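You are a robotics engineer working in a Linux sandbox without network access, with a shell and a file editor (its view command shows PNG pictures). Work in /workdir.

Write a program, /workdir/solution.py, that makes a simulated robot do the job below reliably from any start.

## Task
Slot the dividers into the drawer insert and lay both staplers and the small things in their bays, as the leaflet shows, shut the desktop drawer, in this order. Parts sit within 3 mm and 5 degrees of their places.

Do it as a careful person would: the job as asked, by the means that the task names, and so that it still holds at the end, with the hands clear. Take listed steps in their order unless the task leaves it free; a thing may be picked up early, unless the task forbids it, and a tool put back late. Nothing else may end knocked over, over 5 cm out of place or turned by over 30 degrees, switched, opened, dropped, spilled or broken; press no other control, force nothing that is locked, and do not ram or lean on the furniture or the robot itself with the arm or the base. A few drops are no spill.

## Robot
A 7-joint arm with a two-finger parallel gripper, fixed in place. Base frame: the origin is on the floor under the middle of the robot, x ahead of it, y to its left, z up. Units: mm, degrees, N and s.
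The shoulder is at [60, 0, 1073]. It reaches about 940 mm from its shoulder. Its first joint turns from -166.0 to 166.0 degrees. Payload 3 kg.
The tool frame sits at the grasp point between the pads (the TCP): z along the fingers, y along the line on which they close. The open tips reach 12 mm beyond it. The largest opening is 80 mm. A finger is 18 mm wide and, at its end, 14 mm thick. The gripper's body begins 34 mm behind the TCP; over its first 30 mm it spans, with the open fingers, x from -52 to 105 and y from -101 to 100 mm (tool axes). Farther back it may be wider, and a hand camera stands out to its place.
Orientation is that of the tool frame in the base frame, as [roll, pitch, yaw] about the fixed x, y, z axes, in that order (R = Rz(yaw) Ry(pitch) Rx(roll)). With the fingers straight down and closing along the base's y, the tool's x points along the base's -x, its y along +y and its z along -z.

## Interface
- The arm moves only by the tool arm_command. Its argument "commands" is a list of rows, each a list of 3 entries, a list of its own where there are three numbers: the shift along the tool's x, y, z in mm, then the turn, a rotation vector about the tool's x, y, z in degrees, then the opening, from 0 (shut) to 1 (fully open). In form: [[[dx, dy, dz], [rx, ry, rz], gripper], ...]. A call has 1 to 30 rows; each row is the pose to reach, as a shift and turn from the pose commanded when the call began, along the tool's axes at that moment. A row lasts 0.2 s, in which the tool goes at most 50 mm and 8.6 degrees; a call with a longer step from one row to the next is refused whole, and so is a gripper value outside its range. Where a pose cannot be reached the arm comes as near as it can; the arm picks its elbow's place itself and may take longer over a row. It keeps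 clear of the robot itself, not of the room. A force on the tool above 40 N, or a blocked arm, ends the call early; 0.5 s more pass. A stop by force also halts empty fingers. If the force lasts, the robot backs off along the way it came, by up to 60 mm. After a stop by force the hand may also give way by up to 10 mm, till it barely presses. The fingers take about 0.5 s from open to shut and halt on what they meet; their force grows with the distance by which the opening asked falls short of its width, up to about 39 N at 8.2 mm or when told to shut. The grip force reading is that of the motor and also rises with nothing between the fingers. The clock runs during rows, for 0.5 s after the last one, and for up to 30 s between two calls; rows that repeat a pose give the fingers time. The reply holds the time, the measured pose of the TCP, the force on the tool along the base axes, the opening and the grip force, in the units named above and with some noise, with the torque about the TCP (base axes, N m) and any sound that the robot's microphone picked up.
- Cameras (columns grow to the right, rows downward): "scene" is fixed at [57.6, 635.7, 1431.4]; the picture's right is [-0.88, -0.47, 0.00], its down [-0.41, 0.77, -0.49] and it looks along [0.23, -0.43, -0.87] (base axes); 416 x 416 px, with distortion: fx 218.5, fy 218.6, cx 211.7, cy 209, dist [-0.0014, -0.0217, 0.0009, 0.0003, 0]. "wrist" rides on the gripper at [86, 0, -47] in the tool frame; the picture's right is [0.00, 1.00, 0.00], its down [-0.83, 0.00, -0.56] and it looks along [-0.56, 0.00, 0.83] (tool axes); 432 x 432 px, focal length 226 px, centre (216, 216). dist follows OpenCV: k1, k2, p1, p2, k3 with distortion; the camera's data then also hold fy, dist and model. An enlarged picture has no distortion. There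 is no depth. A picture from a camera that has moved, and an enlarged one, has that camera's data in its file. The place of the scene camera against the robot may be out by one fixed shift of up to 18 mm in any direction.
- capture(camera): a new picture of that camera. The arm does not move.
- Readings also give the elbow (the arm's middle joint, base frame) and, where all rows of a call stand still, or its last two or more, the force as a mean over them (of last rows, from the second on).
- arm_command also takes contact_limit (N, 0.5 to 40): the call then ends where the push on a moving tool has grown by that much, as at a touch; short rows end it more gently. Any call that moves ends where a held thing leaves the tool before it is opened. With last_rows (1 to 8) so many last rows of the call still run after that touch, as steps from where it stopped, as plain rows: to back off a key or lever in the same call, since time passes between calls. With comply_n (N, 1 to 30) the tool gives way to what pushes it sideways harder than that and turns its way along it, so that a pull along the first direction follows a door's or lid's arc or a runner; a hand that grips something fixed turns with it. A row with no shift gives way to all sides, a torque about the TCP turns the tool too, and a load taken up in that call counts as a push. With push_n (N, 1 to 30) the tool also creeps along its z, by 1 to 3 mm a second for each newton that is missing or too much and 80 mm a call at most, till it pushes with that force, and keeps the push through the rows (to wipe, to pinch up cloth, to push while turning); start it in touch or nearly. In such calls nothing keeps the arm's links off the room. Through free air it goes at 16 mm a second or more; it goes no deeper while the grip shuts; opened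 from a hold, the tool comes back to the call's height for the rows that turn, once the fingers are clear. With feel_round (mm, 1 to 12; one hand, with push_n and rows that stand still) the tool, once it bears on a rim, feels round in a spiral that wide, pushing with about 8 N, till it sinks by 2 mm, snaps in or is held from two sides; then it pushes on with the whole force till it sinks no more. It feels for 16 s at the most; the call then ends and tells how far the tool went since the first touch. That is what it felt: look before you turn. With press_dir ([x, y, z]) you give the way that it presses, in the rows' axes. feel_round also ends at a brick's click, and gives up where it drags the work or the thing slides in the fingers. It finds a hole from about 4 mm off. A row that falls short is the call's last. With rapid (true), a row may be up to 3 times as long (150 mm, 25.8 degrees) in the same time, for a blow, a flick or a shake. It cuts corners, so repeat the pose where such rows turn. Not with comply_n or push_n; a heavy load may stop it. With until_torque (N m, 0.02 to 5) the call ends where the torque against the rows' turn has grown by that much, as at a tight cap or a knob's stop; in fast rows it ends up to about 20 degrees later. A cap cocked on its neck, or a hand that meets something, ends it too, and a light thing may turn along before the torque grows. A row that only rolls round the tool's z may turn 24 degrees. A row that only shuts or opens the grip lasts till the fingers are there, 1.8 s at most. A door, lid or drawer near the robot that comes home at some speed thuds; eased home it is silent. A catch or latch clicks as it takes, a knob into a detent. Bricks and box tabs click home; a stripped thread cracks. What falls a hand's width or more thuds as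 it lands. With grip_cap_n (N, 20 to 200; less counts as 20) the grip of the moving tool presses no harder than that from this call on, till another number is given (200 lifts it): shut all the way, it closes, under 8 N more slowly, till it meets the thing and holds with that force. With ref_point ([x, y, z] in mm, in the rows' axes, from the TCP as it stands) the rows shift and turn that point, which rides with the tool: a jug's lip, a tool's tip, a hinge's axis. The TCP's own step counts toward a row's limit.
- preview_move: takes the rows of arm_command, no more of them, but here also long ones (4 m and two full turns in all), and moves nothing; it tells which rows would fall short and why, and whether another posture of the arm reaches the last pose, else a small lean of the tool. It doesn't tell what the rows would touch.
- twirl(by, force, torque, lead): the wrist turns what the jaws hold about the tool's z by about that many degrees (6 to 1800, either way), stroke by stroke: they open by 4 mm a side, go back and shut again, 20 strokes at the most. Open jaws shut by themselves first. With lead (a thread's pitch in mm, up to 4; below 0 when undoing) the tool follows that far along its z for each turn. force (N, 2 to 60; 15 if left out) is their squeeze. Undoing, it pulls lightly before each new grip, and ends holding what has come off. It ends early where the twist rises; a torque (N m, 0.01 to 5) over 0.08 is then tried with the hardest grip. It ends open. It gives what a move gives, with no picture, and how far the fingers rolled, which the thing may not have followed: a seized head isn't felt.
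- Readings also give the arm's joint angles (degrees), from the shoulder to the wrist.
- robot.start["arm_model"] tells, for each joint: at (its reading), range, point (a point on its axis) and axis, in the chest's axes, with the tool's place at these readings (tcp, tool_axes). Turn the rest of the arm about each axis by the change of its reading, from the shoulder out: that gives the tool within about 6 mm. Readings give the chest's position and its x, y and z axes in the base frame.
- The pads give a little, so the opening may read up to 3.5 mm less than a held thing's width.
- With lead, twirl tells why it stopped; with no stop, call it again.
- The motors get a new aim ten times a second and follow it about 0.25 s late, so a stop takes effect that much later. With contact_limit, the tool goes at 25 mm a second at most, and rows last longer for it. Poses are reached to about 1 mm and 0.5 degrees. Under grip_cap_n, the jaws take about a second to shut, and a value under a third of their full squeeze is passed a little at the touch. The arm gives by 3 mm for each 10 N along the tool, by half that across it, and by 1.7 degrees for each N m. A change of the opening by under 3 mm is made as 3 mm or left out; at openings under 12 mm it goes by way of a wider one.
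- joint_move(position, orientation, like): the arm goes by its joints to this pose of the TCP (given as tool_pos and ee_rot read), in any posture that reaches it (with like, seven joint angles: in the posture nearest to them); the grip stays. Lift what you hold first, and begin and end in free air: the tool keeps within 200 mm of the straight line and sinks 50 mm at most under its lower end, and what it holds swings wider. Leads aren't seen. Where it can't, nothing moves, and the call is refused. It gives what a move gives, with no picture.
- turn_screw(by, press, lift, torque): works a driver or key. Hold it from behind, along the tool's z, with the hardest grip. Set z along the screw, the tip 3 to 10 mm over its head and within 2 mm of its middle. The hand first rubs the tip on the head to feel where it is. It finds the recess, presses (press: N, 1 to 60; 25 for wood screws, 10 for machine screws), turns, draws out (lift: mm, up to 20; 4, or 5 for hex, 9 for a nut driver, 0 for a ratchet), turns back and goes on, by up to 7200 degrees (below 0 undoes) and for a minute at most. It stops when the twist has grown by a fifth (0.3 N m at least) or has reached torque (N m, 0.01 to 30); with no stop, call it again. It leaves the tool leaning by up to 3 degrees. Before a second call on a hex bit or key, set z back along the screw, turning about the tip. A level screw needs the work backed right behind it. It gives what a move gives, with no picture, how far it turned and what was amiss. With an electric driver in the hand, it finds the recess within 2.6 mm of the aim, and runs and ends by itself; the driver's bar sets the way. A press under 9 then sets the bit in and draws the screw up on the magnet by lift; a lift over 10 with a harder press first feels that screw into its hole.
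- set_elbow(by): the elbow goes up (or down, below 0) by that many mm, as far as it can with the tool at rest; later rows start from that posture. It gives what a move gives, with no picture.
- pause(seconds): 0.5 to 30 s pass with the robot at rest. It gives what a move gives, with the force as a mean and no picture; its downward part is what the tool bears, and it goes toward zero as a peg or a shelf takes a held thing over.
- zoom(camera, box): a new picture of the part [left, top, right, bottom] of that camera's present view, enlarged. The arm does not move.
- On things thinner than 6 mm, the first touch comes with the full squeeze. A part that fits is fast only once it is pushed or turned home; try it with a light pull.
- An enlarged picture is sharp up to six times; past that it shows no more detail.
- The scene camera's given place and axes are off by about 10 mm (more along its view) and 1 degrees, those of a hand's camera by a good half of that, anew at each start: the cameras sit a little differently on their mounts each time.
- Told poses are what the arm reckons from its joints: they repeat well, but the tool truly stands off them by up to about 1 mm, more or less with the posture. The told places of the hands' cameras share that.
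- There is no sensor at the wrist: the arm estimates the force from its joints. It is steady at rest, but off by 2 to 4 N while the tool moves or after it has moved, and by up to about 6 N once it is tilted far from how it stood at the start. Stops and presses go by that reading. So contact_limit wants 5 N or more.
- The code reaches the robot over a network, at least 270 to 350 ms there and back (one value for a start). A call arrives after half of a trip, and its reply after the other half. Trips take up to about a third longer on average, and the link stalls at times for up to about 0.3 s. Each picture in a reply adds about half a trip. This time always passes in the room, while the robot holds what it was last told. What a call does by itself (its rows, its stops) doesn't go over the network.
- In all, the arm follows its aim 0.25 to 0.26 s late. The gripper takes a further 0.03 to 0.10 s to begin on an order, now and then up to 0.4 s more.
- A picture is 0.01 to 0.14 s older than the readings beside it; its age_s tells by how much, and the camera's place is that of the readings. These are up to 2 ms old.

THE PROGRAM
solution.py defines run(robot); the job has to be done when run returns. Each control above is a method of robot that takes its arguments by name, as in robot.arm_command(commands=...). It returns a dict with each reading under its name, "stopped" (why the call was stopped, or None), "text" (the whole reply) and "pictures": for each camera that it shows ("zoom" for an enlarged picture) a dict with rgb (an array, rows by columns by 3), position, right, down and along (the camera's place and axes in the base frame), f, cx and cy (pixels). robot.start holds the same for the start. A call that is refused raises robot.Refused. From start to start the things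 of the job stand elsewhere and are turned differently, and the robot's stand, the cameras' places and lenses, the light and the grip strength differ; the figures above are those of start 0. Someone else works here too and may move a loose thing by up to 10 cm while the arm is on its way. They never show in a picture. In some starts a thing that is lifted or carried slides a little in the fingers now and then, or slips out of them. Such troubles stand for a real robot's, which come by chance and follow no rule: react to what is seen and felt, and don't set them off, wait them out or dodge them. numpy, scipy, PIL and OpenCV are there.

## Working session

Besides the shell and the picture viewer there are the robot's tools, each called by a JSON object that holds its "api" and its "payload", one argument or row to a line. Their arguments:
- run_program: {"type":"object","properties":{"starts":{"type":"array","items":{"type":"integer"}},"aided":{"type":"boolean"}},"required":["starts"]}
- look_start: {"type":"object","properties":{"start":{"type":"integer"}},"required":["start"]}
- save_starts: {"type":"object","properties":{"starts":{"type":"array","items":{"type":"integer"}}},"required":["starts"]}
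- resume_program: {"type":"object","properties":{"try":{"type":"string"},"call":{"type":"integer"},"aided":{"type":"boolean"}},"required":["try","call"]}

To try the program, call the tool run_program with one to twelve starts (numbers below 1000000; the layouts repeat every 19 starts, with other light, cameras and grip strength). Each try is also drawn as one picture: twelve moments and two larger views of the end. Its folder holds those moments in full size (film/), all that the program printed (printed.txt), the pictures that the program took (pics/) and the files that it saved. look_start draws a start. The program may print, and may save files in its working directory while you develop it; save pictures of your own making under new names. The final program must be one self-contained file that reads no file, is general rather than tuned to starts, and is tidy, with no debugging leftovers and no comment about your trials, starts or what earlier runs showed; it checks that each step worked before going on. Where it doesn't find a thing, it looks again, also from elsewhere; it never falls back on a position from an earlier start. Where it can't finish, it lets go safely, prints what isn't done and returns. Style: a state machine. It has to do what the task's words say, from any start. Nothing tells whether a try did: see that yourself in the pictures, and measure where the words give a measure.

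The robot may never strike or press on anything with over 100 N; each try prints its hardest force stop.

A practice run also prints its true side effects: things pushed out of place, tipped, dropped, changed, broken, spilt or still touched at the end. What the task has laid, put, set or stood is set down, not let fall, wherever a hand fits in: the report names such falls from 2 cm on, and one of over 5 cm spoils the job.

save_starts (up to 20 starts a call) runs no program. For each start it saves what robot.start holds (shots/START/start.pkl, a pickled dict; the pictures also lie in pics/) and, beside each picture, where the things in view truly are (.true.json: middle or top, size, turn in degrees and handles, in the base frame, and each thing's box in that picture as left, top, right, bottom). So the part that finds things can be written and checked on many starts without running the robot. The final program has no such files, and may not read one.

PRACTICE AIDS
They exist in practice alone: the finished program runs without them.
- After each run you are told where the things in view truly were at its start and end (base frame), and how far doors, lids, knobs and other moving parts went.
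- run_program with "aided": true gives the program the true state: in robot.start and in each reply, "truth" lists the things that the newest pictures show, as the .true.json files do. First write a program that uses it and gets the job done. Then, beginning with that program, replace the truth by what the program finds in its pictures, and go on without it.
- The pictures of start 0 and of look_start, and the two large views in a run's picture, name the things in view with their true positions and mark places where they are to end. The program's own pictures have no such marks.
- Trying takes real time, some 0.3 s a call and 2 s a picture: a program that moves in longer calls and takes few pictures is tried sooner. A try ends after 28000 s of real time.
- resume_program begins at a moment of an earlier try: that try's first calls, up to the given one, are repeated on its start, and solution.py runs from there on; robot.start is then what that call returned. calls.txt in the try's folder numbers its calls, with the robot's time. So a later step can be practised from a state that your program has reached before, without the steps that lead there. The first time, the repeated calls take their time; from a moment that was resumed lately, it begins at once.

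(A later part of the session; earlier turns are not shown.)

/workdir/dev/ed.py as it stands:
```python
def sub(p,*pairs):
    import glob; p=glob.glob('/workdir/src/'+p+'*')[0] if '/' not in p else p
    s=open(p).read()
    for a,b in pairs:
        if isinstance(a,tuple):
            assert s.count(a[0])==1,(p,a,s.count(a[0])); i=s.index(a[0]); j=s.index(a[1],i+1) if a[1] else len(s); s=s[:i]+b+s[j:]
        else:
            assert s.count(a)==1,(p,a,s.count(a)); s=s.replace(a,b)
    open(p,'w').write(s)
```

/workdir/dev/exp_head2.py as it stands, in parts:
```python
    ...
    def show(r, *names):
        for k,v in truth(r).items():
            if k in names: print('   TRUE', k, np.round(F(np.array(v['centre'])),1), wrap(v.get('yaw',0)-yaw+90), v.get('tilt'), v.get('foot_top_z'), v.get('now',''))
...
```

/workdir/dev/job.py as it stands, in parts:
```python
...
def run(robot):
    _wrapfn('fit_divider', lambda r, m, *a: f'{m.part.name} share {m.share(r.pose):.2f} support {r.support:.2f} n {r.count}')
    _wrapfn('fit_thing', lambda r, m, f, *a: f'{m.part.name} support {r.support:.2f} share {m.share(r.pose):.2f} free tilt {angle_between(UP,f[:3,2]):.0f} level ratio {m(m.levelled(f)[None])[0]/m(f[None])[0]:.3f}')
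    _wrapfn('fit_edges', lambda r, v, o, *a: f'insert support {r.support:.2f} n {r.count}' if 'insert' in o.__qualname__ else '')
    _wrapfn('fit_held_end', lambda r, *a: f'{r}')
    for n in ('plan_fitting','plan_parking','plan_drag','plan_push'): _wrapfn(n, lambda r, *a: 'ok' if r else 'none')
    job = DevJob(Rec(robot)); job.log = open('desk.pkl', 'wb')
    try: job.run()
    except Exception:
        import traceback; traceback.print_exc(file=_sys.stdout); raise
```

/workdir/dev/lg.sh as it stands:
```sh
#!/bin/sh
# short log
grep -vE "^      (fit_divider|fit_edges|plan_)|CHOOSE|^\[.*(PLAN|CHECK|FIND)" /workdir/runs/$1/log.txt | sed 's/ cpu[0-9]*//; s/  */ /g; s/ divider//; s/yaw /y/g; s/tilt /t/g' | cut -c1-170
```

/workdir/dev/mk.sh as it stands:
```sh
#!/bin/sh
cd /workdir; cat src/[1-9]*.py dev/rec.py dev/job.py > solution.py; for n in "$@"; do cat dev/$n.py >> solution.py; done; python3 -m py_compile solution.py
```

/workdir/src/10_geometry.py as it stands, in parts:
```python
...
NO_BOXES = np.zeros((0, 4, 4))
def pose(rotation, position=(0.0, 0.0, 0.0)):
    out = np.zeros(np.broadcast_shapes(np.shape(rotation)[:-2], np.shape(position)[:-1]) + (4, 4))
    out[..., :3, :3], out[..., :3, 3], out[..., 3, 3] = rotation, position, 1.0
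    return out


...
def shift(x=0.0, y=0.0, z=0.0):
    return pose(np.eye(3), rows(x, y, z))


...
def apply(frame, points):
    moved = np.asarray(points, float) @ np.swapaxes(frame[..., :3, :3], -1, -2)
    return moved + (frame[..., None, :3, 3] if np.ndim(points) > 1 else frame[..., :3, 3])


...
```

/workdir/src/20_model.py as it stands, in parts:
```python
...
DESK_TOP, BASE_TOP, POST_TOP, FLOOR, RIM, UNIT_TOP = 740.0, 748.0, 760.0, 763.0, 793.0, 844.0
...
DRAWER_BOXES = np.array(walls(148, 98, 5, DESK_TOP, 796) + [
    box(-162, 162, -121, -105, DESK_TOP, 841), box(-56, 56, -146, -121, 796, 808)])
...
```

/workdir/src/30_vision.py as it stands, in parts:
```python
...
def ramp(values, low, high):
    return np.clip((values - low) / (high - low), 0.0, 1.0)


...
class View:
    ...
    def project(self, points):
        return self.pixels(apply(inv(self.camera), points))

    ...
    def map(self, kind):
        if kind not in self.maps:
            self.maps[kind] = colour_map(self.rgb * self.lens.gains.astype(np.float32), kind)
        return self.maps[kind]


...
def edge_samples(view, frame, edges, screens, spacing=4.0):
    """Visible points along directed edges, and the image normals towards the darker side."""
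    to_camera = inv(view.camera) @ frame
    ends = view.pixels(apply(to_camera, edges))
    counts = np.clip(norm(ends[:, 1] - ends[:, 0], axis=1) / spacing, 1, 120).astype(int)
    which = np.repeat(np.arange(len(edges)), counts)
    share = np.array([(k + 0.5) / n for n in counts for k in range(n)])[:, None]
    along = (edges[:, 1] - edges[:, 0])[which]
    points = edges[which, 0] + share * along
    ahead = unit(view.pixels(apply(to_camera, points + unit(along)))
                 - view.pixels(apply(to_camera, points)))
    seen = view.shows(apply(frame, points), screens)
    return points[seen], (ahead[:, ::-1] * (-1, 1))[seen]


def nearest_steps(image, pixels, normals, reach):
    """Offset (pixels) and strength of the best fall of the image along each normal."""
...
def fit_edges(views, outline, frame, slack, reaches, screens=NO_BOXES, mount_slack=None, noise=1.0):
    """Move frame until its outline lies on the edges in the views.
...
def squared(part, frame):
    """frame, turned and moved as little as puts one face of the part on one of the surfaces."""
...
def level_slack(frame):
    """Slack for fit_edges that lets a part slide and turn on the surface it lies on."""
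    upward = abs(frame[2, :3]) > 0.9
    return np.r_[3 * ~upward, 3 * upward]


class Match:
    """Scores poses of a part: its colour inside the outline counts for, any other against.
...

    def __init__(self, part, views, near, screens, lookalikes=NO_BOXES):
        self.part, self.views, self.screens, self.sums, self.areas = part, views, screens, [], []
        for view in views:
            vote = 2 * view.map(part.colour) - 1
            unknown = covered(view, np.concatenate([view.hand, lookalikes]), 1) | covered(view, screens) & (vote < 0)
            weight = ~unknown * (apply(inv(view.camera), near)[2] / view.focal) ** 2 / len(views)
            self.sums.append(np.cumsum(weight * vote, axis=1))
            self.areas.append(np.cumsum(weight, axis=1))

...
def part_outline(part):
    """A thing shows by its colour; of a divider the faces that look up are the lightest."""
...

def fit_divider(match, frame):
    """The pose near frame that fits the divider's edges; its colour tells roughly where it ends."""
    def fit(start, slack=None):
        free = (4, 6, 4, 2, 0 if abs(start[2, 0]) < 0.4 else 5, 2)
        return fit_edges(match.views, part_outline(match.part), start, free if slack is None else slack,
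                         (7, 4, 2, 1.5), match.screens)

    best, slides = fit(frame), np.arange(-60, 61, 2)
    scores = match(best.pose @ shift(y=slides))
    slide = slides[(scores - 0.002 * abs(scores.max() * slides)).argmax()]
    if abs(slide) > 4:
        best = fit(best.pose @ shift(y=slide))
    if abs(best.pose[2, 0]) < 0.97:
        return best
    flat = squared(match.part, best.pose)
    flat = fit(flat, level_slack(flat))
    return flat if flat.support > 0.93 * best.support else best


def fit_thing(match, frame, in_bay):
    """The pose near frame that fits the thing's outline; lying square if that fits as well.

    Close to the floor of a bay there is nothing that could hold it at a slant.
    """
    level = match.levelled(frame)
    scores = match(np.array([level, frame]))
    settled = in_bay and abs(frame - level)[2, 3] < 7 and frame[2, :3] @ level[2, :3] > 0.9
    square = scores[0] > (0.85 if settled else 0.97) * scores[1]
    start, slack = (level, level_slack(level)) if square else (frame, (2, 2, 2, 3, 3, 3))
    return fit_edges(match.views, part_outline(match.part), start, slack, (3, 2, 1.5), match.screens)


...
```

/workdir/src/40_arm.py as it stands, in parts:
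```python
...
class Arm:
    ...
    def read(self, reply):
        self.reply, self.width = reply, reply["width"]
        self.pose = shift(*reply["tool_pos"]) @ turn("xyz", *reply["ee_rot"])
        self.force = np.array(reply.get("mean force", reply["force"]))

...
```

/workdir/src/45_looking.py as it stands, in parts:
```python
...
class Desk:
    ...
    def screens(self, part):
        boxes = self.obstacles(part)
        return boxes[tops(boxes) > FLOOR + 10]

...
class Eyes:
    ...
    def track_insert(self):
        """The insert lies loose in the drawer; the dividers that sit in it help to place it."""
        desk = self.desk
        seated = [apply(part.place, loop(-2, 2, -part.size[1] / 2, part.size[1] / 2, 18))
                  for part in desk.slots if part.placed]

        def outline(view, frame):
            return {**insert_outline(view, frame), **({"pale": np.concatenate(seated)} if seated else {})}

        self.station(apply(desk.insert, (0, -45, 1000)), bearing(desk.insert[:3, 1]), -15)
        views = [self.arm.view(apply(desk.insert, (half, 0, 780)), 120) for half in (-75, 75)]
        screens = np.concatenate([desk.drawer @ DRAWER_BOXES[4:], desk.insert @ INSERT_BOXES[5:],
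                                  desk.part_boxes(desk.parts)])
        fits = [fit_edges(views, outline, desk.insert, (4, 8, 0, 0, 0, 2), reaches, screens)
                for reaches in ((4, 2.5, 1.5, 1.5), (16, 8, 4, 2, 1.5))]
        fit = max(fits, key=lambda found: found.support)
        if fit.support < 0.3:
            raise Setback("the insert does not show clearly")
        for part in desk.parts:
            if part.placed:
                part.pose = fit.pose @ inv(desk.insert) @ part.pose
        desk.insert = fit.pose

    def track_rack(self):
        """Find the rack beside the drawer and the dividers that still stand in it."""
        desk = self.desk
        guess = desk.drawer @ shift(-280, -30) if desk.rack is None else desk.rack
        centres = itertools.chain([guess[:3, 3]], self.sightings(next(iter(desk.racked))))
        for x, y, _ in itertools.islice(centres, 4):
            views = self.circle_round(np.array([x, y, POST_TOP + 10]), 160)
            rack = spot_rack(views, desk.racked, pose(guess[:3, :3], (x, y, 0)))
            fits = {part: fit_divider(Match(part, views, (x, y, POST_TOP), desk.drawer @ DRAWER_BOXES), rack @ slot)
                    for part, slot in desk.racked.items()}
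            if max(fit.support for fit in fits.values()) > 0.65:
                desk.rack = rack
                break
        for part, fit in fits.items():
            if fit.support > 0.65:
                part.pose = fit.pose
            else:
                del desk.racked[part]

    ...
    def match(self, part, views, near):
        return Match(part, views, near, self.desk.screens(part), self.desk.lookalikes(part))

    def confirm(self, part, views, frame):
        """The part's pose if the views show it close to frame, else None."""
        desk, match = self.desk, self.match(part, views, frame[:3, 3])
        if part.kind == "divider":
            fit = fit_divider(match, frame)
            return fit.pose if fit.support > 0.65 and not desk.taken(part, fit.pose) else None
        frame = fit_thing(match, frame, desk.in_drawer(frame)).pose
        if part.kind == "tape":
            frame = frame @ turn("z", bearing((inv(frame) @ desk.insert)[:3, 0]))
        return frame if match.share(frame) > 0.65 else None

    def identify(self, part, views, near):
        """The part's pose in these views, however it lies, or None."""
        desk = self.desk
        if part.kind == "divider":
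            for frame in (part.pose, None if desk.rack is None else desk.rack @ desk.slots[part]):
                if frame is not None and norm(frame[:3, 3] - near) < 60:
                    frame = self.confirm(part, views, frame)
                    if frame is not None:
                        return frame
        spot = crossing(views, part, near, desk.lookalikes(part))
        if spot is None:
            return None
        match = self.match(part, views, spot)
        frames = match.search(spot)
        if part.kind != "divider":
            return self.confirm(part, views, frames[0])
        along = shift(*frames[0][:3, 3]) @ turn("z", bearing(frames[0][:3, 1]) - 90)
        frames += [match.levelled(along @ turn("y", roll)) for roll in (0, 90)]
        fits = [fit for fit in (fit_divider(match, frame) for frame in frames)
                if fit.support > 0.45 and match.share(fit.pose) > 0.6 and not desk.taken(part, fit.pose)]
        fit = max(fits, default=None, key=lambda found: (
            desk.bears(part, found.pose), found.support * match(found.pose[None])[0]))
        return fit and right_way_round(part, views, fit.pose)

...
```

```bash
cd /workdir; sed 's/  */ /g' runs/020_start22/log.txt | grep -v "insert support" | cut -c1-160 | head -70
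```

```text
[0 t0 cpu0] SURVEY 
 insert [0. 0. 0.] yaw 0.0 tilt 0.0 | TRUE [ -0.8 -0.4 776. ] yaw 0.3 tilt 0 [759.0, 793.0]
 mount [-1.6 6.6 -4.9] [-0.4 0.3 0.1] gains [120.4 118.5 121.6] unit [-0.8 -1.4 0. ] yaw -0.0 tilt 0.0
[20 t33 cpu2] CHOOSE 
[20 t33 cpu2] FIND first plain divider
 fit_divider first plain divider share 0.73 support 0.98 n 399 (0.1s)
 fit_divider second plain divider share 0.75 support 1.00 n 415 (0.0s)
 fit_divider notched divider share 0.82 support 0.98 n 418 (0.0s)
 fit_divider short divider share 0.69 support 1.00 n 309 (0.0s)
 seen [-329.6 -65.6 766.2] yaw -6.6 tilt 0.1 | TRUE [-329.9 -61.7 766. ] yaw -6.7 tilt 0 [748.0, 784.0] misfit [266.3 6.6]
[26 t48 cpu3] PLAN first plain divider
 plan_fitting ok (0.1s)
 carry final True tcp in part [-0. -4.2 10.1] depth 20.0 open 20.0 w 4.0 lean 10 -> 10 spin -77 -> -45 drop 0
[26 t48 cpu4] TAKE first plain divider
 hold [-0. -4.1 10.2] w 4.0 F [-1.4 0.8 -1.9]
[32 t62 cpu4] SQUARE first plain divider
 hold [-0. -4.1 10.5] w 4.0 F [-0.6 -1.1 2.7]
[35 t73 cpu4] SLOT first plain divider
 fit_held_end 4.299999999999699 (0.0s)
 fit_held_end 0.5999999999996533 (0.0s)
 let go at [-71.7 0.6 780.9] F [-1.1 0. 2.2] w 4.0
 hold [-0. -9. 10.5] w 12.1 F [-0.5 0.6 -1.2]
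[52 t101 cpu4] CHECK first plain divider
 insert [ 0.3 -0. 0. ] yaw -0.1 tilt 0.0 | TRUE [ -0.8 -0.4 776. ] yaw 0.3 tilt 0 [759.0, 793.0]
[56 t106 cpu4] FIND first plain divider
 fit_divider first plain divider share 0.65 support 1.00 n 450 (0.1s)
 seen [-71.4 0.3 781.2] yaw -0.1 tilt 0.1 | TRUE [-72.2 -0.1 781. ] yaw 0.3 tilt 0 [763.0, 799.0] misfit [0.4 0.1]
[62 t118 cpu4] CHOOSE first plain divider
[62 t118 cpu4] FIND second plain divider
 fit_divider second plain divider share 0.74 support 1.00 n 380 (0.1s)
 fit_divider notched divider share 0.77 support 0.99 n 395 (0.0s)
 fit_divider short divider share 0.72 support 1.00 n 284 (0.0s)
 seen [-257.1 -69.3 766.2] yaw -6.7 tilt 0.1 | TRUE [-257.8 -69.7 766. ] yaw -6.7 tilt 0 [748.0, 784.0] misfit [265. 6.6]
[68 t130 cpu5] PLAN second plain divider
 plan_fitting ok (0.2s)
 carry final True tcp in part [-0. -2.2 10.5] depth 20.0 open 20.0 w 4.0 lean 20 -> 20 spin -71 -> -39 drop 0
[68 t130 cpu5] TAKE second plain divider
 hold [-0. -2.2 10.5] w 4.0 F [ 0.3 0. -0.9]
[74 t146 cpu5] SQUARE second plain divider
 hold [-0. -2.2 10.8] w 4.0 F [-0.8 -1.1 2. ]
[77 t157 cpu5] SLOT second plain divider
 fit_held_end 0.3999999999996504 (0.0s)
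 let go at [ -2.2 0.6 780.9] F [-2.5 -1.4 3.4] w 4.0
 hold [-0. -2.6 10.8] w 12.1 F [-1.7 -0.8 -1.8]
[92 t184 cpu5] CHECK second plain divider
 insert [0.7 0.3 0. ] yaw -0.1 tilt 0.0 | TRUE [ -0.8 -0.4 776. ] yaw 0.3 tilt 0 [759.0, 793.0]
[96 t188 cpu5] FIND second plain divider
 fit_divider second plain divider share 0.60 support 0.99 n 357 (0.1s)
 fit_divider second plain divider share 0.75 support 0.93 n 422 (0.1s)
 fit_divider second plain divider share 0.49 support 0.98 n 455 (0.1s)
 fit_divider second plain divider share 0.75 support 0.93 n 424 (0.1s)
 fit_divider second plain divider share 0.76 support 0.93 n 424 (0.1s)
 fit_divider second plain divider share -0.01 support 0.18 n 34 (0.0s)
 fit_divider second plain divider share 0.31 support 0.17 n 461 (0.1s)
 fit_divider second plain divider share 0.57 support 0.99 n 357 (0.1s)
 fit_divider second plain divider share 0.30 support 0.30 n 297 (0.1s)
 fit_divider second plain divider share 0.88 support 0.94 n 425 (0.1s)
 fit_divider second plain divider share 0.88 support 0.95 n 424 (0.1s)
 fit_divider second plain divider share -0.21 support 0.11 n 104 (0.1s)
 fit_divider second plain divider share 0.95 support 0.92 n 220 (0.0s)
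 fit_divider second plain divider share -1.23 support 0.00 n 0 (0.0s)
 fit_divider second plain divider share 1.35 support 0.04 n 269 (0.1s)
 fit_divider second plain divider share 0.88 support 0.95 n 424 (0.1s)
 fit_divider second plain divider share 0.36 support 0.47 n 281 (0.1s)
 fit_divider second plain divider share 0.61 support 0.99 n 362 (0.1s)
 fit_divider second plain divider share 0.55 support 0.93 n 491 (0.1s)
 fit_divider second plain divider share 0.63 support 0.94 n 476 (0.0s)
 fit_divider second plain divider share 0.63 support 0.94 n 473 (0.1s)
 fit_divider second plain divider share 0.68 support 0.98 n 332 (0.1s)
 fit_divider second plain divider share 0.04 support 0.00 n 0 (0.0s)
```

```bash
cd /workdir && cat > tmp/e.py <<'E'
exec(open('dev/ed.py').read())
sub('30',
(('def fit_divider(','def fit_thing('),'''def slide_along(part, views, frame, screens):
    """How far a divider lies from frame along its length, by the stretch where its long edges show."""
    half, slides = part.size[1] / 2, np.arange(-60, 61)
    scores = -0.01 * abs(slides)
    for view in views:
        edges = part_outline(part)(view, frame)["pale"] * (1, 1 + 60 / half, 1)
        points, normals = edge_samples(view, frame, edges[edges[:, 0, 1] != edges[:, 1, 1]], screens)
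        if len(points):
            pixels = view.project(apply(frame, points))
            _, strength = nearest_steps(view.map("pale"), pixels, normals, np.full(len(points), 1.5))
            scores += (abs(points[:, 1] - slides[:, None]) < half) @ (ramp(strength, 0.01, 0.04) - 0.5)
    return slides[scores.argmax()]


def fit_divider(part, views, frame, screens):
    """The pose near frame that fits the divider's edges; lying flat if that fits as well."""
    def fit(start, flat=False):
        slack = level_slack(start) if flat else (4, 6, 4, 2, 0 if abs(start[2, 0]) < 0.4 else 5, 2)
        return fit_edges(views, part_outline(part), start, slack, (7, 4, 2, 1.5), screens)

    best = fit(frame)
    slide = slide_along(part, views, best.pose, screens)
    if abs(slide) > 4:
        best = max(best, fit(best.pose @ shift(y=slide)), key=lambda found: found.support * found.count)
    if abs(best.pose[2, 0]) < 0.97:
        return best
    flat = fit(squared(part, best.pose), flat=True)
    return flat if flat.support > 0.93 * best.support else best


'''),
("""    share = np.array([(k + 0.5) / n for n in counts for k in range(n)])[:, None]
""","""    share = np.array([(k + 0.5) / n for n in counts for k in range(n)]).reshape(-1, 1)
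"""))
sub('45',
("fit_divider(Match(part, views, (x, y, POST_TOP), desk.drawer @ DRAWER_BOXES), rack @ slot)","fit_divider(part, views, rack @ slot, desk.drawer @ DRAWER_BOXES)"),
("""        desk, match = self.desk, self.match(part, views, frame[:3, 3])
        if part.kind == "divider":
            fit = fit_divider(match, frame)
""","""        desk = self.desk
        if part.kind == "divider":
            fit = fit_divider(part, views, frame, desk.screens(part))
"""),
("        frame = fit_thing(match, frame, desk.in_drawer","        match = self.match(part, views, frame[:3, 3])\n        frame = fit_thing(match, frame, desk.in_drawer"),
("(fit_divider(match, frame) for frame in frames)","(fit_divider(part, views, frame, match.screens) for frame in frames)"))
sub('30',("screens, lookalikes=NO_BOXES):","screens, lookalikes):"))
E
python3 tmp/e.py; sed -i "s/lambda r, m, \*a: f'{m.part.name} share {m.share(r.pose):.2f} support/lambda r, p, *a: f'{p.name} support/" dev/job.py; python3 tmp/idt.py; for s in 21 26; do dev/lg.sh 020_start$s | grep -v "^ hold" | cut -c1-140 | head -32; done
```

```text
019_start19 394 [ -1.  119.2 846. ] yaw 89.6 tilt 90.0 | TRUE [ -0.3 119.8 846. ] yaw -89.8 tilt 90 0.7s
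019_start19 264 [  0.7 140.  861.6] yaw 89.5 tilt 0.1 | TRUE [  1.  139.6 862. ] yaw 89.2 tilt 0 0.1s
019_start25 196 [  1.3 139.2 861.5] yaw 89.9 tilt 0.7 | TRUE [  1.1 138.5 862. ] yaw 90.1 tilt 0 0.1s
019_start25 526 [-33.7 139.4 861.7] yaw 89.8 tilt 0.2 | TRUE [-33.6 139.1 862. ] yaw 90.1 tilt 0 0.1s
019_start25 565 [ 51.  131.8 864. ] yaw -91.1 tilt 21.5 | TRUE [ 50.6 138.6 862. ] yaw -89.9 tilt 0 0.6s
019_start26 192 [ -1.2 139.4 862.6] yaw -90.2 tilt 0.3 | TRUE [ -0.8 139.4 862. ] yaw -90.1 tilt 0 0.1s
015_start6 46 None | TRUE [  0.  101.3 846. ] yaw -89.9 tilt 90 0.4s
017_start7 40 [  1.2 101.7 846. ] yaw -89.1 tilt 90.0 | TRUE [  0.8 103.2 846. ] yaw -90.1 tilt 90 0.7s
013_start18 17 [-310.5  -47.7  759.7] yaw 173.8 tilt 54.3 | TRUE [-311.   -47.4  760. ] yaw -5.9 tilt 56 0.5s
013_start18 69 [-291.7  -49.3  762. ] yaw -11.1 tilt 90.0 | TRUE [-291.9  -49.5  762. ] yaw -3.9 tilt 90 0.7s
014_start6 39 [-288.2  128.4  742. ] yaw -93.6 tilt 90.0 | TRUE [-287.8  128.2  742. ] yaw -93.9 tilt 90 0.7s
015_start6 18 [ -1.8  -0.4 765. ] yaw 30.3 tilt 90.0 | TRUE [ -1.1  -0.5 765. ] yaw -148.9 tilt 90 0.7s
[0 t0] SURVEY 
 insert [ 0. -0. 0.] y0.0 t0.0 | TRUE [ -0.8 -0. 776. ] y0.2 t0 [759.0, 793.0]
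 mount [4.5 4. 4.3] [-0. 0.9 0.2] gains [104.5 103.4 108.5] unit [-0.4 -1.1 0. ] y0.0 t0.0
 seen [-333.7 -51. 766.1] y-0.4 t0.1 | TRUE [-333.6 -51.3 766. ] y0.2 t0 [748.0, 784.0] misfit [267. 0.4]
 carry final True tcp in part [ 0. -4.2 10.1] depth 20.0 open 20.0 w 4.0 lean 10 -> 10 spin 109 -> -46 drop 0
[26 t44] TAKE first plain
[33 t64] SQUARE first plain
[36 t74] SLOT first plain
 fit_held_end 0.7999999999996561 (0.0s)
 let go at [-71.7 0. 781.3] F [0. 0.4 4.1] w 4.1
 insert [ 0.1 -0.7 0. ] y-0.2 t0.0 | TRUE [ -0.8 -1. 776. ] y0.2 t0 [759.0, 793.0]
 seen [-71.7 -4.5 781.7] y-0.3 t0.1 | TRUE [-71.8 -0.3 781. ] y-179.8 t0 [763.0, 799.0] misfit [4.2 0.1]
 carry final True tcp in part [ 0. 3.2 10.3] depth 20.0 open 20.0 w 4.0 lean 15 -> 15 spin 134 -> 134 drop 0
[61 t117] TAKE first plain
[68 t135] SQUARE first plain
[71 t146] SLOT first plain
 >> 73 heard: thud
 >> 73 stopped in row 7: the held thing left the tool; the commanded pose is now the measured one
SLOT (first plain): it left the fingers
[73 t150] RECOVER first plain
 insert [ 0.4 -0.7 0. ] y-0.5 t0.0 | TRUE [ 0.2 -1. 776. ] y-0.8 t0 [759.0, 793.0]
 seen [ 23.8 8.7 765. ] y112.9 t90.0 | TRUE [ 23.2 9.1 765. ] y-79.8 t90 [763.0, 767.0] misfit [ 97.1 107.5]
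There is no room to take the first plain as it lies.
 seen [-260.6 -52.2 766.6] y-0.9 t0.1 | TRUE [-260.6 -52. 766. ] y-0.8 t0 [748.0, 784.0] misfit [264.4 0.4]
 carry final True tcp in part [-0. -4.2 10.1] depth 20.0 open 20.0 w 4.0 lean 10 -> 10 spin -66 -> -40 drop 0
[89 t205] TAKE second plain
[95 t220] SQUARE second plain
[98 t231] SLOT second plain
 fit_held_end 0.3999999999996504 (0.0s)
SLOT (second plain): the divider did not go down its slots
[115 t259] RECOVER second plain
[120 t265] SQUARE second plain
[0 t0] SURVEY 
 insert [0. 0. 0.] y0.0 t0.0 | TRUE [ 0.5 -0.7 776. ] y-0.1 t0 [759.0, 793.0]
 mount [-4. 1.7 6.1] [ 0.3 0.4 -0.3] gains [86.5 86.6 88. ] unit [-0.5 -1.2 0. ] y-0.0 t0.0
 seen [-322.4 -78.7 766.2] y-0.9 t0.1 | TRUE [-321.3 -67.4 766. ] y-1.1 t0 [748.0, 784.0] misfit [262.9 0.9]
 carry final True tcp in part [-0. -4.2 10.1] depth 20.0 open 20.0 w 4.0 lean 10 -> 10 spin -77 -> -46 drop 0
[26 t46] TAKE first plain
[32 t60] SQUARE first plain
[35 t71] SLOT first plain
 fit_held_end 11.899999999999807 (0.0s)
 fit_held_end 0.3999999999996504 (0.0s)
 let go at [-72.1 0.2 780.9] F [-0.8 -0.9 1.5] w 4.1
 insert [-0.3 -0.9 0. ] y-0.0 t0.0 | TRUE [ -0.2 -1.4 776. ] y-0.1 t0 [759.0, 793.0]
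 seen [-72.4 -8.1 781.2] y0.1 t0.0 | TRUE [-72.3 -1.3 781. ] y-0.1 t0 [763.0, 799.0] misfit [7.3 0.1]
 carry final True tcp in part [-0. -3.2 10.3] depth 20.0 open 20.0 w 4.0 lean 15 -> 15 spin -46 -> -46 drop 0
[116 t231] TAKE first plain
[122 t244] SQUARE first plain
[125 t255] SLOT first plain
 fit_held_end 7.599999999999753 (0.0s)
 fit_held_end 0.09999999999965326 (0.0s)
 let go at [-72.2 -0. 780.9] F [-1.6 -0.8 3.7] w 4.1
 insert [-0.5 -1.3 0. ] y-0.0 t0.0 | TRUE [ -0.2 -1.4 776. ] y-0.1 t0 [759.0, 793.0]
 seen [-73.2 -4.8 780.9] y0.0 t0.0 | TRUE [-73. -0.6 781. ] y-0.1 t0 [763.0, 799.0] misfit [3.6 0. ]
 carry final True tcp in part [ 0. 3.2 10.3] depth 20.0 open 20.0 w 4.0 lean 15 -> 15 spin 134 -> 134 drop 0
[152 t300] TAKE first plain
[159 t319] SQUARE first plain
[162 t330] SLOT first plain
 fit_held_end 4.000000000000412 (0.0s)
 fit_held_end -0.19999999999964757 (0.0s)
 let go at [-72.4 -0. 780.9] F [-1.3 -0.8 3.5] w 4.1
 insert [-1.2 -1.3 0. ] y0.1 t0.0 | TRUE [ -0.9 -2.1 776. ] y-0.1 t0 [759.0, 793.0]
 seen [-73. -10.9 781. ] y0.1 t0.0 | TRUE [-72.3 -1.3 781. ] y-0.1 t0 [763.0, 799.0] misfit [9.5 0. ]
 carry final True tcp in part [-0. -3.2 10.3] depth 20.0 open 20.0 w 4.0 lean 15 -> 15 spin -46 -> -46 drop 0
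```

```bash
cd /workdir && dev/mk.sh; grep -c "TAKE.*" runs/020_start*/log.txt | tr '\n' ' '; for f in runs/019_start*/ runs/020_start*/; do r=$(basename $f); dev/lg.sh $r | grep -v "^ hold\|^ insert\|RECOVER\|fit_thing" | grep -A2 "left the fingers" | cut -c1-130 | sed "s/^/$r /" | grep -v -- "--$"; done
```

```text
runs/020_start19/log.txt:2 runs/020_start21/log.txt:10 runs/020_start22/log.txt:2 runs/020_start23/log.txt:2 runs/020_start24/log.txt:2 runs/020_start25/log.txt:2 runs/020_start26/log.txt:17 runs/020_start27/log.txt:8 019_start21 TAKE (first plain): it left the fingers
019_start21  seen [-333.5 -50.8 766.3] y179.3 t0.1 | TRUE [-333.5 -50.5 766. ] y-0.8 t0 [748.0, 784.0] misfit [266.6 0.7]
019_start21  carry final True tcp in part [-0. -4.2 10.1] depth 20.0 open 20.0 w 4.0 lean 10 -> 10 spin 108 -> -46 drop 0
019_start21 TAKE (first plain): it left the fingers
019_start21  seen [-332.6 -50.9 766.3] y178.8 t0.2 | TRUE [-332.5 -50.5 766. ] y-0.8 t0 [748.0, 784.0] misfit [265.8 1.2]
019_start21  carry final True tcp in part [-0. -4.2 10.1] depth 20.0 open 20.0 w 4.0 lean 10 -> 10 spin 108 -> -46 drop 0
019_start21 TAKE (short): it left the fingers
019_start21  seen [-296.6 -51.1 766.6] y-0.8 t0.1 | TRUE [-296.5 -51.3 766. ] y-0.8 t0 [748.0, 784.0] misfit [372.6 89.5]
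019_start21  carry final True tcp in part [-0. -0. 20.] depth 10.0 open 20.0 w 4.0 lean 0 -> 0 spin 111 -> 57 drop 12
019_start21 SLOT (short): it left the fingers
019_start21  seen [ 72.4 -2.2 801. ] y-90.1 t13.9 | TRUE [ 72.3 -1.7 800. ] y-89.8 t14 [765.0, 834.0] misfit [20. 14.]
019_start21  carry final True tcp in part [ -0. -14. 20.] depth 10.0 open 20.0 w 4.0 lean 14 -> 0 spin 57 -> 56 drop 12
019_start25 LAY (blue stapler): it left the fingers
019_start25  seen [306.1 -2.7 773.5] y179.1 t0.0 | TRUE [305.5 -2.3 773. ] y179.1 t0 [748.0, 799.0] misfit [344.7 1.2]
019_start25  carry final True tcp in part [-0. -1. 11.4] depth 25.0 open 50.0 w 34.0 lean 5 -> 5 spin -15 -> -42 drop 0
020_start21 SLOT (first plain): it left the fingers
020_start21  seen [ 23.8 8.7 765. ] y112.9 t90.0 | TRUE [ 23.2 9.1 765. ] y-79.8 t90 [763.0, 767.0] misfit [ 97.1 107.5]
020_start21 There is no room to take the first plain as it lies.
020_start26 SLOT (first plain): it left the fingers
020_start26  seen [ 29.6 -19.3 765. ] y-49.6 t90.0 | TRUE [ 29.5 -19.8 765. ] y98.9 t90 [763.0, 767.0] misfit [106.7 100.1]
020_start26 There is no room to take the first plain as it lies.
020_start26 TAKE (second plain): it left the fingers
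020_start26  seen [ -4.9 160.4 846. ] y90.4 t90.0 | TRUE [ -4.2 159.9 846. ] y89.9 t90 [844.0, 848.0] misfit [173. 119.8]
020_start26  carry final False tcp in part [-11. 0. -0.] depth 3.0 open 52.0 w 36.0 lean 0 -> 0 spin 51 -> -128 drop 0
```

{"api": "run_program", "payload": {
  "starts": [19,22,23,24,25,27],
  "aided": true
}}

```text
start 19: the program ran to its end; ended at 597 s after 223 calls; force stops 0; side effects: none; picture: runs/021_start19/film.png
truly, at the start (base frame, mm): plain divider middle [140.0, 727.0, 766.0], turned -59.0 degrees; plain divider middle [177.0, 666.0, 766.0], turned -59.0 degrees; notched divider middle [196.0, 635.0, 766.0], turned -59.0 degrees; short divider middle [160.0, 697.0, 766.0], turned -59.0 degrees; red stapler middle [559.0, 354.0, 773.0], turned 135.0 degrees; blue stapler middle [573.0, 269.0, 773.0], turned -48.0 degrees; yellow staple refill middle [642.0, 149.0, 758.0], turned 61.0 degrees; green staple remover middle [729.0, 222.0, 762.0], turned 41.0 degrees; orange tape roll middle [730.0, 310.0, 757.0], turned -45.0 degrees; desktop drawer middle [358.0, 485.0, 777.0], slid to 200.0 (shut 0.0, open 200.0); stationery board middle [615.0, 297.0, 744.0], turned -45.0 degrees
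truly, at the end (base frame, mm): plain divider middle [127.0, 766.0, 742.0], turned 121.0 degrees; plain divider middle [392.0, 523.0, 781.0], turned -45.0 degrees; notched divider middle [196.0, 635.0, 766.0], turned -59.0 degrees; short divider middle [160.0, 697.0, 766.0], turned -59.0 degrees; red stapler middle [559.0, 354.0, 773.0], turned 135.0 degrees; blue stapler middle [573.0, 269.0, 773.0], turned -48.0 degrees; yellow staple refill middle [642.0, 149.0, 758.0], turned 61.0 degrees; green staple remover middle [729.0, 222.0, 762.0], turned 41.0 degrees; orange tape roll middle [730.0, 310.0, 757.0], turned -45.0 degrees; desktop drawer middle [358.0, 485.0, 777.0], slid to 200.0 (shut 0.0, open 200.0); divider rack middle [168.0, 681.0, 750.0], turned -59.0 degrees; drawer insert middle [393.0, 521.0, 776.0], turned -45.0 degrees; desktop drawer unit middle [541.0, 668.0, 792.0], turned -45.0 degrees
truly, parts that move: desktop drawer slides from 0 (shut) to 200 (open) mm: 200 at the start, 200 to 200 on the way, 200 at the end

start 22: the program ran to its end; ended at 867 s after 415 calls; force stops 0; side effects: none; picture: runs/021_start22/film.png
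truly, at the start (base frame, mm): plain divider middle [225.0, 606.0, 766.0], turned -52.0 degrees; plain divider middle [270.0, 549.0, 766.0], turned -52.0 degrees; notched divider middle [292.0, 521.0, 766.0], turned -52.0 degrees; short divider middle [248.0, 578.0, 766.0], turned -52.0 degrees; red stapler middle [665.0, 247.0, 773.0], turned 135.0 degrees; blue stapler middle [716.0, 197.0, 773.0], turned 135.0 degrees; yellow staple refill middle [717.0, 93.0, 759.0], turned -150.0 degrees; green staple remover middle [802.0, 112.0, 765.0], turned -67.0 degrees; orange tape roll middle [836.0, 204.0, 757.0], turned -45.0 degrees; desktop drawer middle [464.0, 379.0, 777.0], slid to 200.0 (shut 0.0, open 200.0); stationery board middle [721.0, 191.0, 744.0], turned -45.0 degrees
truly, at the end (base frame, mm): plain divider middle [592.0, 608.0, 781.0], turned -46.0 degrees; plain divider middle [640.0, 558.0, 781.0], turned -46.0 degrees; notched divider middle [691.0, 506.0, 781.0], turned 134.0 degrees; short divider middle [692.0, 505.0, 781.0], turned -136.0 degrees; red stapler middle [566.0, 634.0, 788.0], turned 134.0 degrees; blue stapler middle [616.0, 583.0, 788.0], turned 134.0 degrees; yellow staple refill middle [631.0, 499.0, 774.0], turned -46.0 degrees; green staple remover middle [700.0, 565.0, 780.0], turned -46.0 degrees; orange tape roll middle [682.0, 446.0, 772.0], turned 135.0 degrees; desktop drawer middle [605.0, 520.0, 777.0], slid to -0.0 (shut 0.0, open 200.0); desktop drawer unit middle [647.0, 562.0, 792.0], turned -45.0 degrees; drawer insert middle [642.0, 556.0, 776.0], turned -46.0 degrees; divider rack middle [260.0, 562.0, 750.0], turned -52.0 degrees; stationery board middle [721.0, 191.0, 744.0], turned -45.0 degrees; drawer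 leaflet middle [856.0, 692.0, 873.0], turned -46.0 degrees
truly, parts that move: desktop drawer slides from 0 (shut) to 200 (open) mm: 200 at the start, -0 to 200 on the way, -0 at the end

start 23: the program ran to its end; ended at 843 s after 415 calls; force stops 0; side effects: none; picture: runs/021_start23/film.png
truly, at the start (base frame, mm): plain divider middle [180.0, 770.0, 766.0], turned -40.0 degrees; plain divider middle [235.0, 723.0, 766.0], turned -40.0 degrees; notched divider middle [263.0, 700.0, 766.0], turned -40.0 degrees; short divider middle [209.0, 748.0, 766.0], turned -40.0 degrees; red stapler middle [559.0, 354.0, 773.0], turned 135.0 degrees; blue stapler middle [609.0, 303.0, 773.0], turned 135.0 degrees; yellow staple refill middle [771.0, 310.0, 759.0], turned -106.0 degrees; green staple remover middle [665.0, 274.0, 765.0], turned 141.0 degrees; orange tape roll middle [733.0, 226.0, 754.0], turned -138.0 degrees; desktop drawer middle [358.0, 485.0, 777.0], slid to 200.0 (shut 0.0, open 200.0); drawer insert middle [394.0, 521.0, 776.0], turned -45.0 degrees; divider rack middle [222.0, 735.0, 750.0], turned -40.0 degrees
truly, at the end (base frame, mm): plain divider middle [534.0, 665.0, 781.0], turned -45.0 degrees; notched divider middle [584.0, 614.0, 781.0], turned -45.0 degrees; short divider middle [585.0, 612.0, 781.0], turned -135.0 degrees; blue stapler middle [510.0, 690.0, 788.0], turned 135.0 degrees; yellow staple refill middle [526.0, 606.0, 774.0], turned -45.0 degrees; green staple remover middle [593.0, 673.0, 780.0], turned -45.0 degrees; orange tape roll middle [577.0, 553.0, 772.0], turned 72.0 degrees; desktop drawer middle [499.0, 626.0, 777.0], slid to -0.0 (shut 0.0, open 200.0); desktop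 drawer unit middle [541.0, 668.0, 792.0], turned -45.0 degrees; drawer insert middle [535.0, 663.0, 776.0], turned -45.0 degrees; divider rack middle [221.0, 735.0, 750.0], turned -40.0 degrees; stationery board middle [615.0, 297.0, 744.0], turned -45.0 degrees; drawer leaflet middle [767.0, 792.0, 873.0], turned -47.0 degrees
truly, parts that move: desktop drawer slides from 0 (shut) to 200 (open) mm: 200 at the start, -0 to 200 on the way, -0 at the end

start 24: the program ran to its end; ended at 687 s after 330 calls; force stops 1, the hardest at 40 N; side effects: none; picture: runs/021_start24/film.png
truly, at the start (base frame, mm): plain divider middle [110.0, 689.0, 766.0], turned -50.0 degrees; plain divider middle [156.0, 634.0, 766.0], turned -50.0 degrees; notched divider middle [179.0, 607.0, 766.0], turned -50.0 degrees; short divider middle [134.0, 663.0, 766.0], turned -50.0 degrees; red stapler middle [523.0, 318.0, 773.0], turned 135.0 degrees; blue stapler middle [574.0, 267.0, 773.0], turned 135.0 degrees; yellow staple refill middle [599.0, 107.0, 757.0], turned 114.0 degrees; green staple remover middle [693.0, 180.0, 762.0], turned -5.0 degrees; orange tape roll middle [694.0, 274.0, 757.0], turned -45.0 degrees; desktop drawer middle [322.0, 450.0, 777.0], slid to 200.0 (shut 0.0, open 200.0); stationery board middle [580.0, 262.0, 744.0], turned -45.0 degrees
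truly, at the end (base frame, mm): plain divider middle [308.0, 536.0, 781.0], turned -44.0 degrees; plain divider middle [358.0, 487.0, 781.0], turned -44.0 degrees; notched divider middle [410.0, 437.0, 781.0], turned 136.0 degrees; short divider middle [428.0, 558.0, 846.0], turned 45.0 degrees; red stapler middle [523.0, 318.0, 773.0], turned 135.0 degrees; blue stapler middle [574.0, 267.0, 773.0], turned 135.0 degrees; yellow staple refill middle [599.0, 107.0, 757.0], turned 114.0 degrees; desktop drawer middle [323.0, 450.0, 777.0], slid to 200.0 (shut 0.0, open 200.0); desktop drawer unit middle [506.0, 633.0, 792.0], turned -45.0 degrees; drawer insert middle [359.0, 486.0, 776.0], turned -44.0 degrees; drawer leaflet middle [664.0, 815.0, 873.0], turned -42.0 degrees; stationery board middle [580.0, 262.0, 744.0], turned -45.0 degrees; divider rack middle [145.0, 646.0, 750.0], turned -49.0 degrees
truly, parts that move: desktop drawer slides from 0 (shut) to 200 (open) mm: 200 at the start, 200 to 200 on the way, 200 at the end

start 25: the program ran to its end; ended at 806 s after 401 calls; force stops 0; side effects: none; picture: runs/021_start25/film.png
truly, at the start (base frame, mm): plain divider middle [303.0, 680.0, 766.0], turned -50.0 degrees; plain divider middle [349.0, 624.0, 766.0], turned -50.0 degrees; notched divider middle [372.0, 597.0, 766.0], turned -50.0 degrees; short divider middle [327.0, 653.0, 766.0], turned -50.0 degrees; red stapler middle [700.0, 283.0, 773.0], turned 135.0 degrees; blue stapler middle [751.0, 232.0, 773.0], turned 135.0 degrees; yellow staple refill middle [745.0, 89.0, 759.0], turned 93.0 degrees; green staple remover middle [841.0, 135.0, 764.0], turned -104.0 degrees; orange tape roll middle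 [877.0, 209.0, 757.0], turned -64.0 degrees; desktop drawer middle [499.0, 414.0, 777.0], slid to 200.0 (shut 0.0, open 200.0); drawer insert middle [535.0, 450.0, 776.0], turned -45.0 degrees; divider rack middle [338.0, 638.0, 750.0], turned -50.0 degrees; desktop drawer unit middle [682.0, 598.0, 792.0], turned -45.0 degrees
truly, at the end (base frame, mm): plain divider middle [625.0, 642.0, 781.0], turned 135.0 degrees; plain divider middle [674.0, 593.0, 781.0], turned 135.0 degrees; notched divider middle [726.0, 541.0, 781.0], turned 135.0 degrees; short divider middle [727.0, 540.0, 781.0], turned -135.0 degrees; red stapler middle [599.0, 667.0, 788.0], turned 135.0 degrees; blue stapler middle [650.0, 617.0, 788.0], turned 135.0 degrees; yellow staple refill middle [666.0, 533.0, 774.0], turned -45.0 degrees; green staple remover middle [734.0, 600.0, 780.0], turned -45.0 degrees; orange tape roll middle [719.0, 482.0, 772.0], turned 87.0 degrees; desktop drawer middle [640.0, 556.0, 777.0], slid to -0.0 (shut 0.0, open 200.0); desktop drawer unit middle [682.0, 598.0, 792.0], turned -45.0 degrees; drawer insert middle [676.0, 591.0, 776.0], turned -45.0 degrees; divider rack middle [338.0, 638.0, 750.0], turned -50.0 degrees; stationery board middle [757.0, 226.0, 744.0], turned -45.0 degrees; drawer leaflet middle [881.0, 745.0, 873.0], turned -44.0 degrees
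truly, parts that move: desktop drawer slides from 0 (shut) to 200 (open) mm: 200 at the start, -0 to 200 on the way, -0 at the end

start 27: the program ran to its end; ended at 1004 s after 489 calls; force stops 0; side effects: none; picture: runs/021_start27/film.png
truly, at the start (base frame, mm): plain divider middle [245.0, 701.0, 766.0], turned -33.0 degrees; plain divider middle [305.0, 661.0, 766.0], turned -33.0 degrees; notched divider middle [335.0, 642.0, 766.0], turned -33.0 degrees; short divider middle [276.0, 682.0, 766.0], turned -33.0 degrees; red stapler middle [665.0, 318.0, 773.0], turned 135.0 degrees; blue stapler middle [716.0, 267.0, 773.0], turned 135.0 degrees; yellow staple refill middle [663.0, 148.0, 759.0], turned 80.0 degrees; green staple remover middle [860.0, 181.0, 757.0], turned -6.0 degrees; orange tape roll middle [836.0, 274.0, 757.0], turned -45.0 degrees; desktop drawer middle [464.0, 450.0, 777.0], slid to 200.0 (shut 0.0, open 200.0)
truly, at the end (base frame, mm): plain divider middle [641.0, 627.0, 781.0], turned 135.0 degrees; notched divider middle [692.0, 577.0, 781.0], turned -45.0 degrees; short divider middle [693.0, 575.0, 781.0], turned -135.0 degrees; blue stapler middle [617.0, 652.0, 788.0], turned 135.0 degrees; yellow staple refill middle [633.0, 568.0, 774.0], turned -45.0 degrees; green staple remover middle [700.0, 637.0, 780.0], turned -44.0 degrees; desktop drawer middle [605.0, 591.0, 777.0], slid to -0.0 (shut 0.0, open 200.0); desktop drawer unit middle [647.0, 633.0, 792.0], turned -45.0 degrees; drawer insert middle [642.0, 626.0, 776.0], turned -45.0 degrees; divider rack middle [291.0, 671.0, 750.0], turned -33.0 degrees; stationery board middle [721.0, 262.0, 744.0], turned -45.0 degrees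; drawer leaflet middle [823.0, 804.0, 873.0], turned -45.0 degrees
truly, parts that move: desktop drawer slides from 0 (shut) to 200 (open) mm: 200 at the start, -0 to 200 on the way, -0 at the end
```

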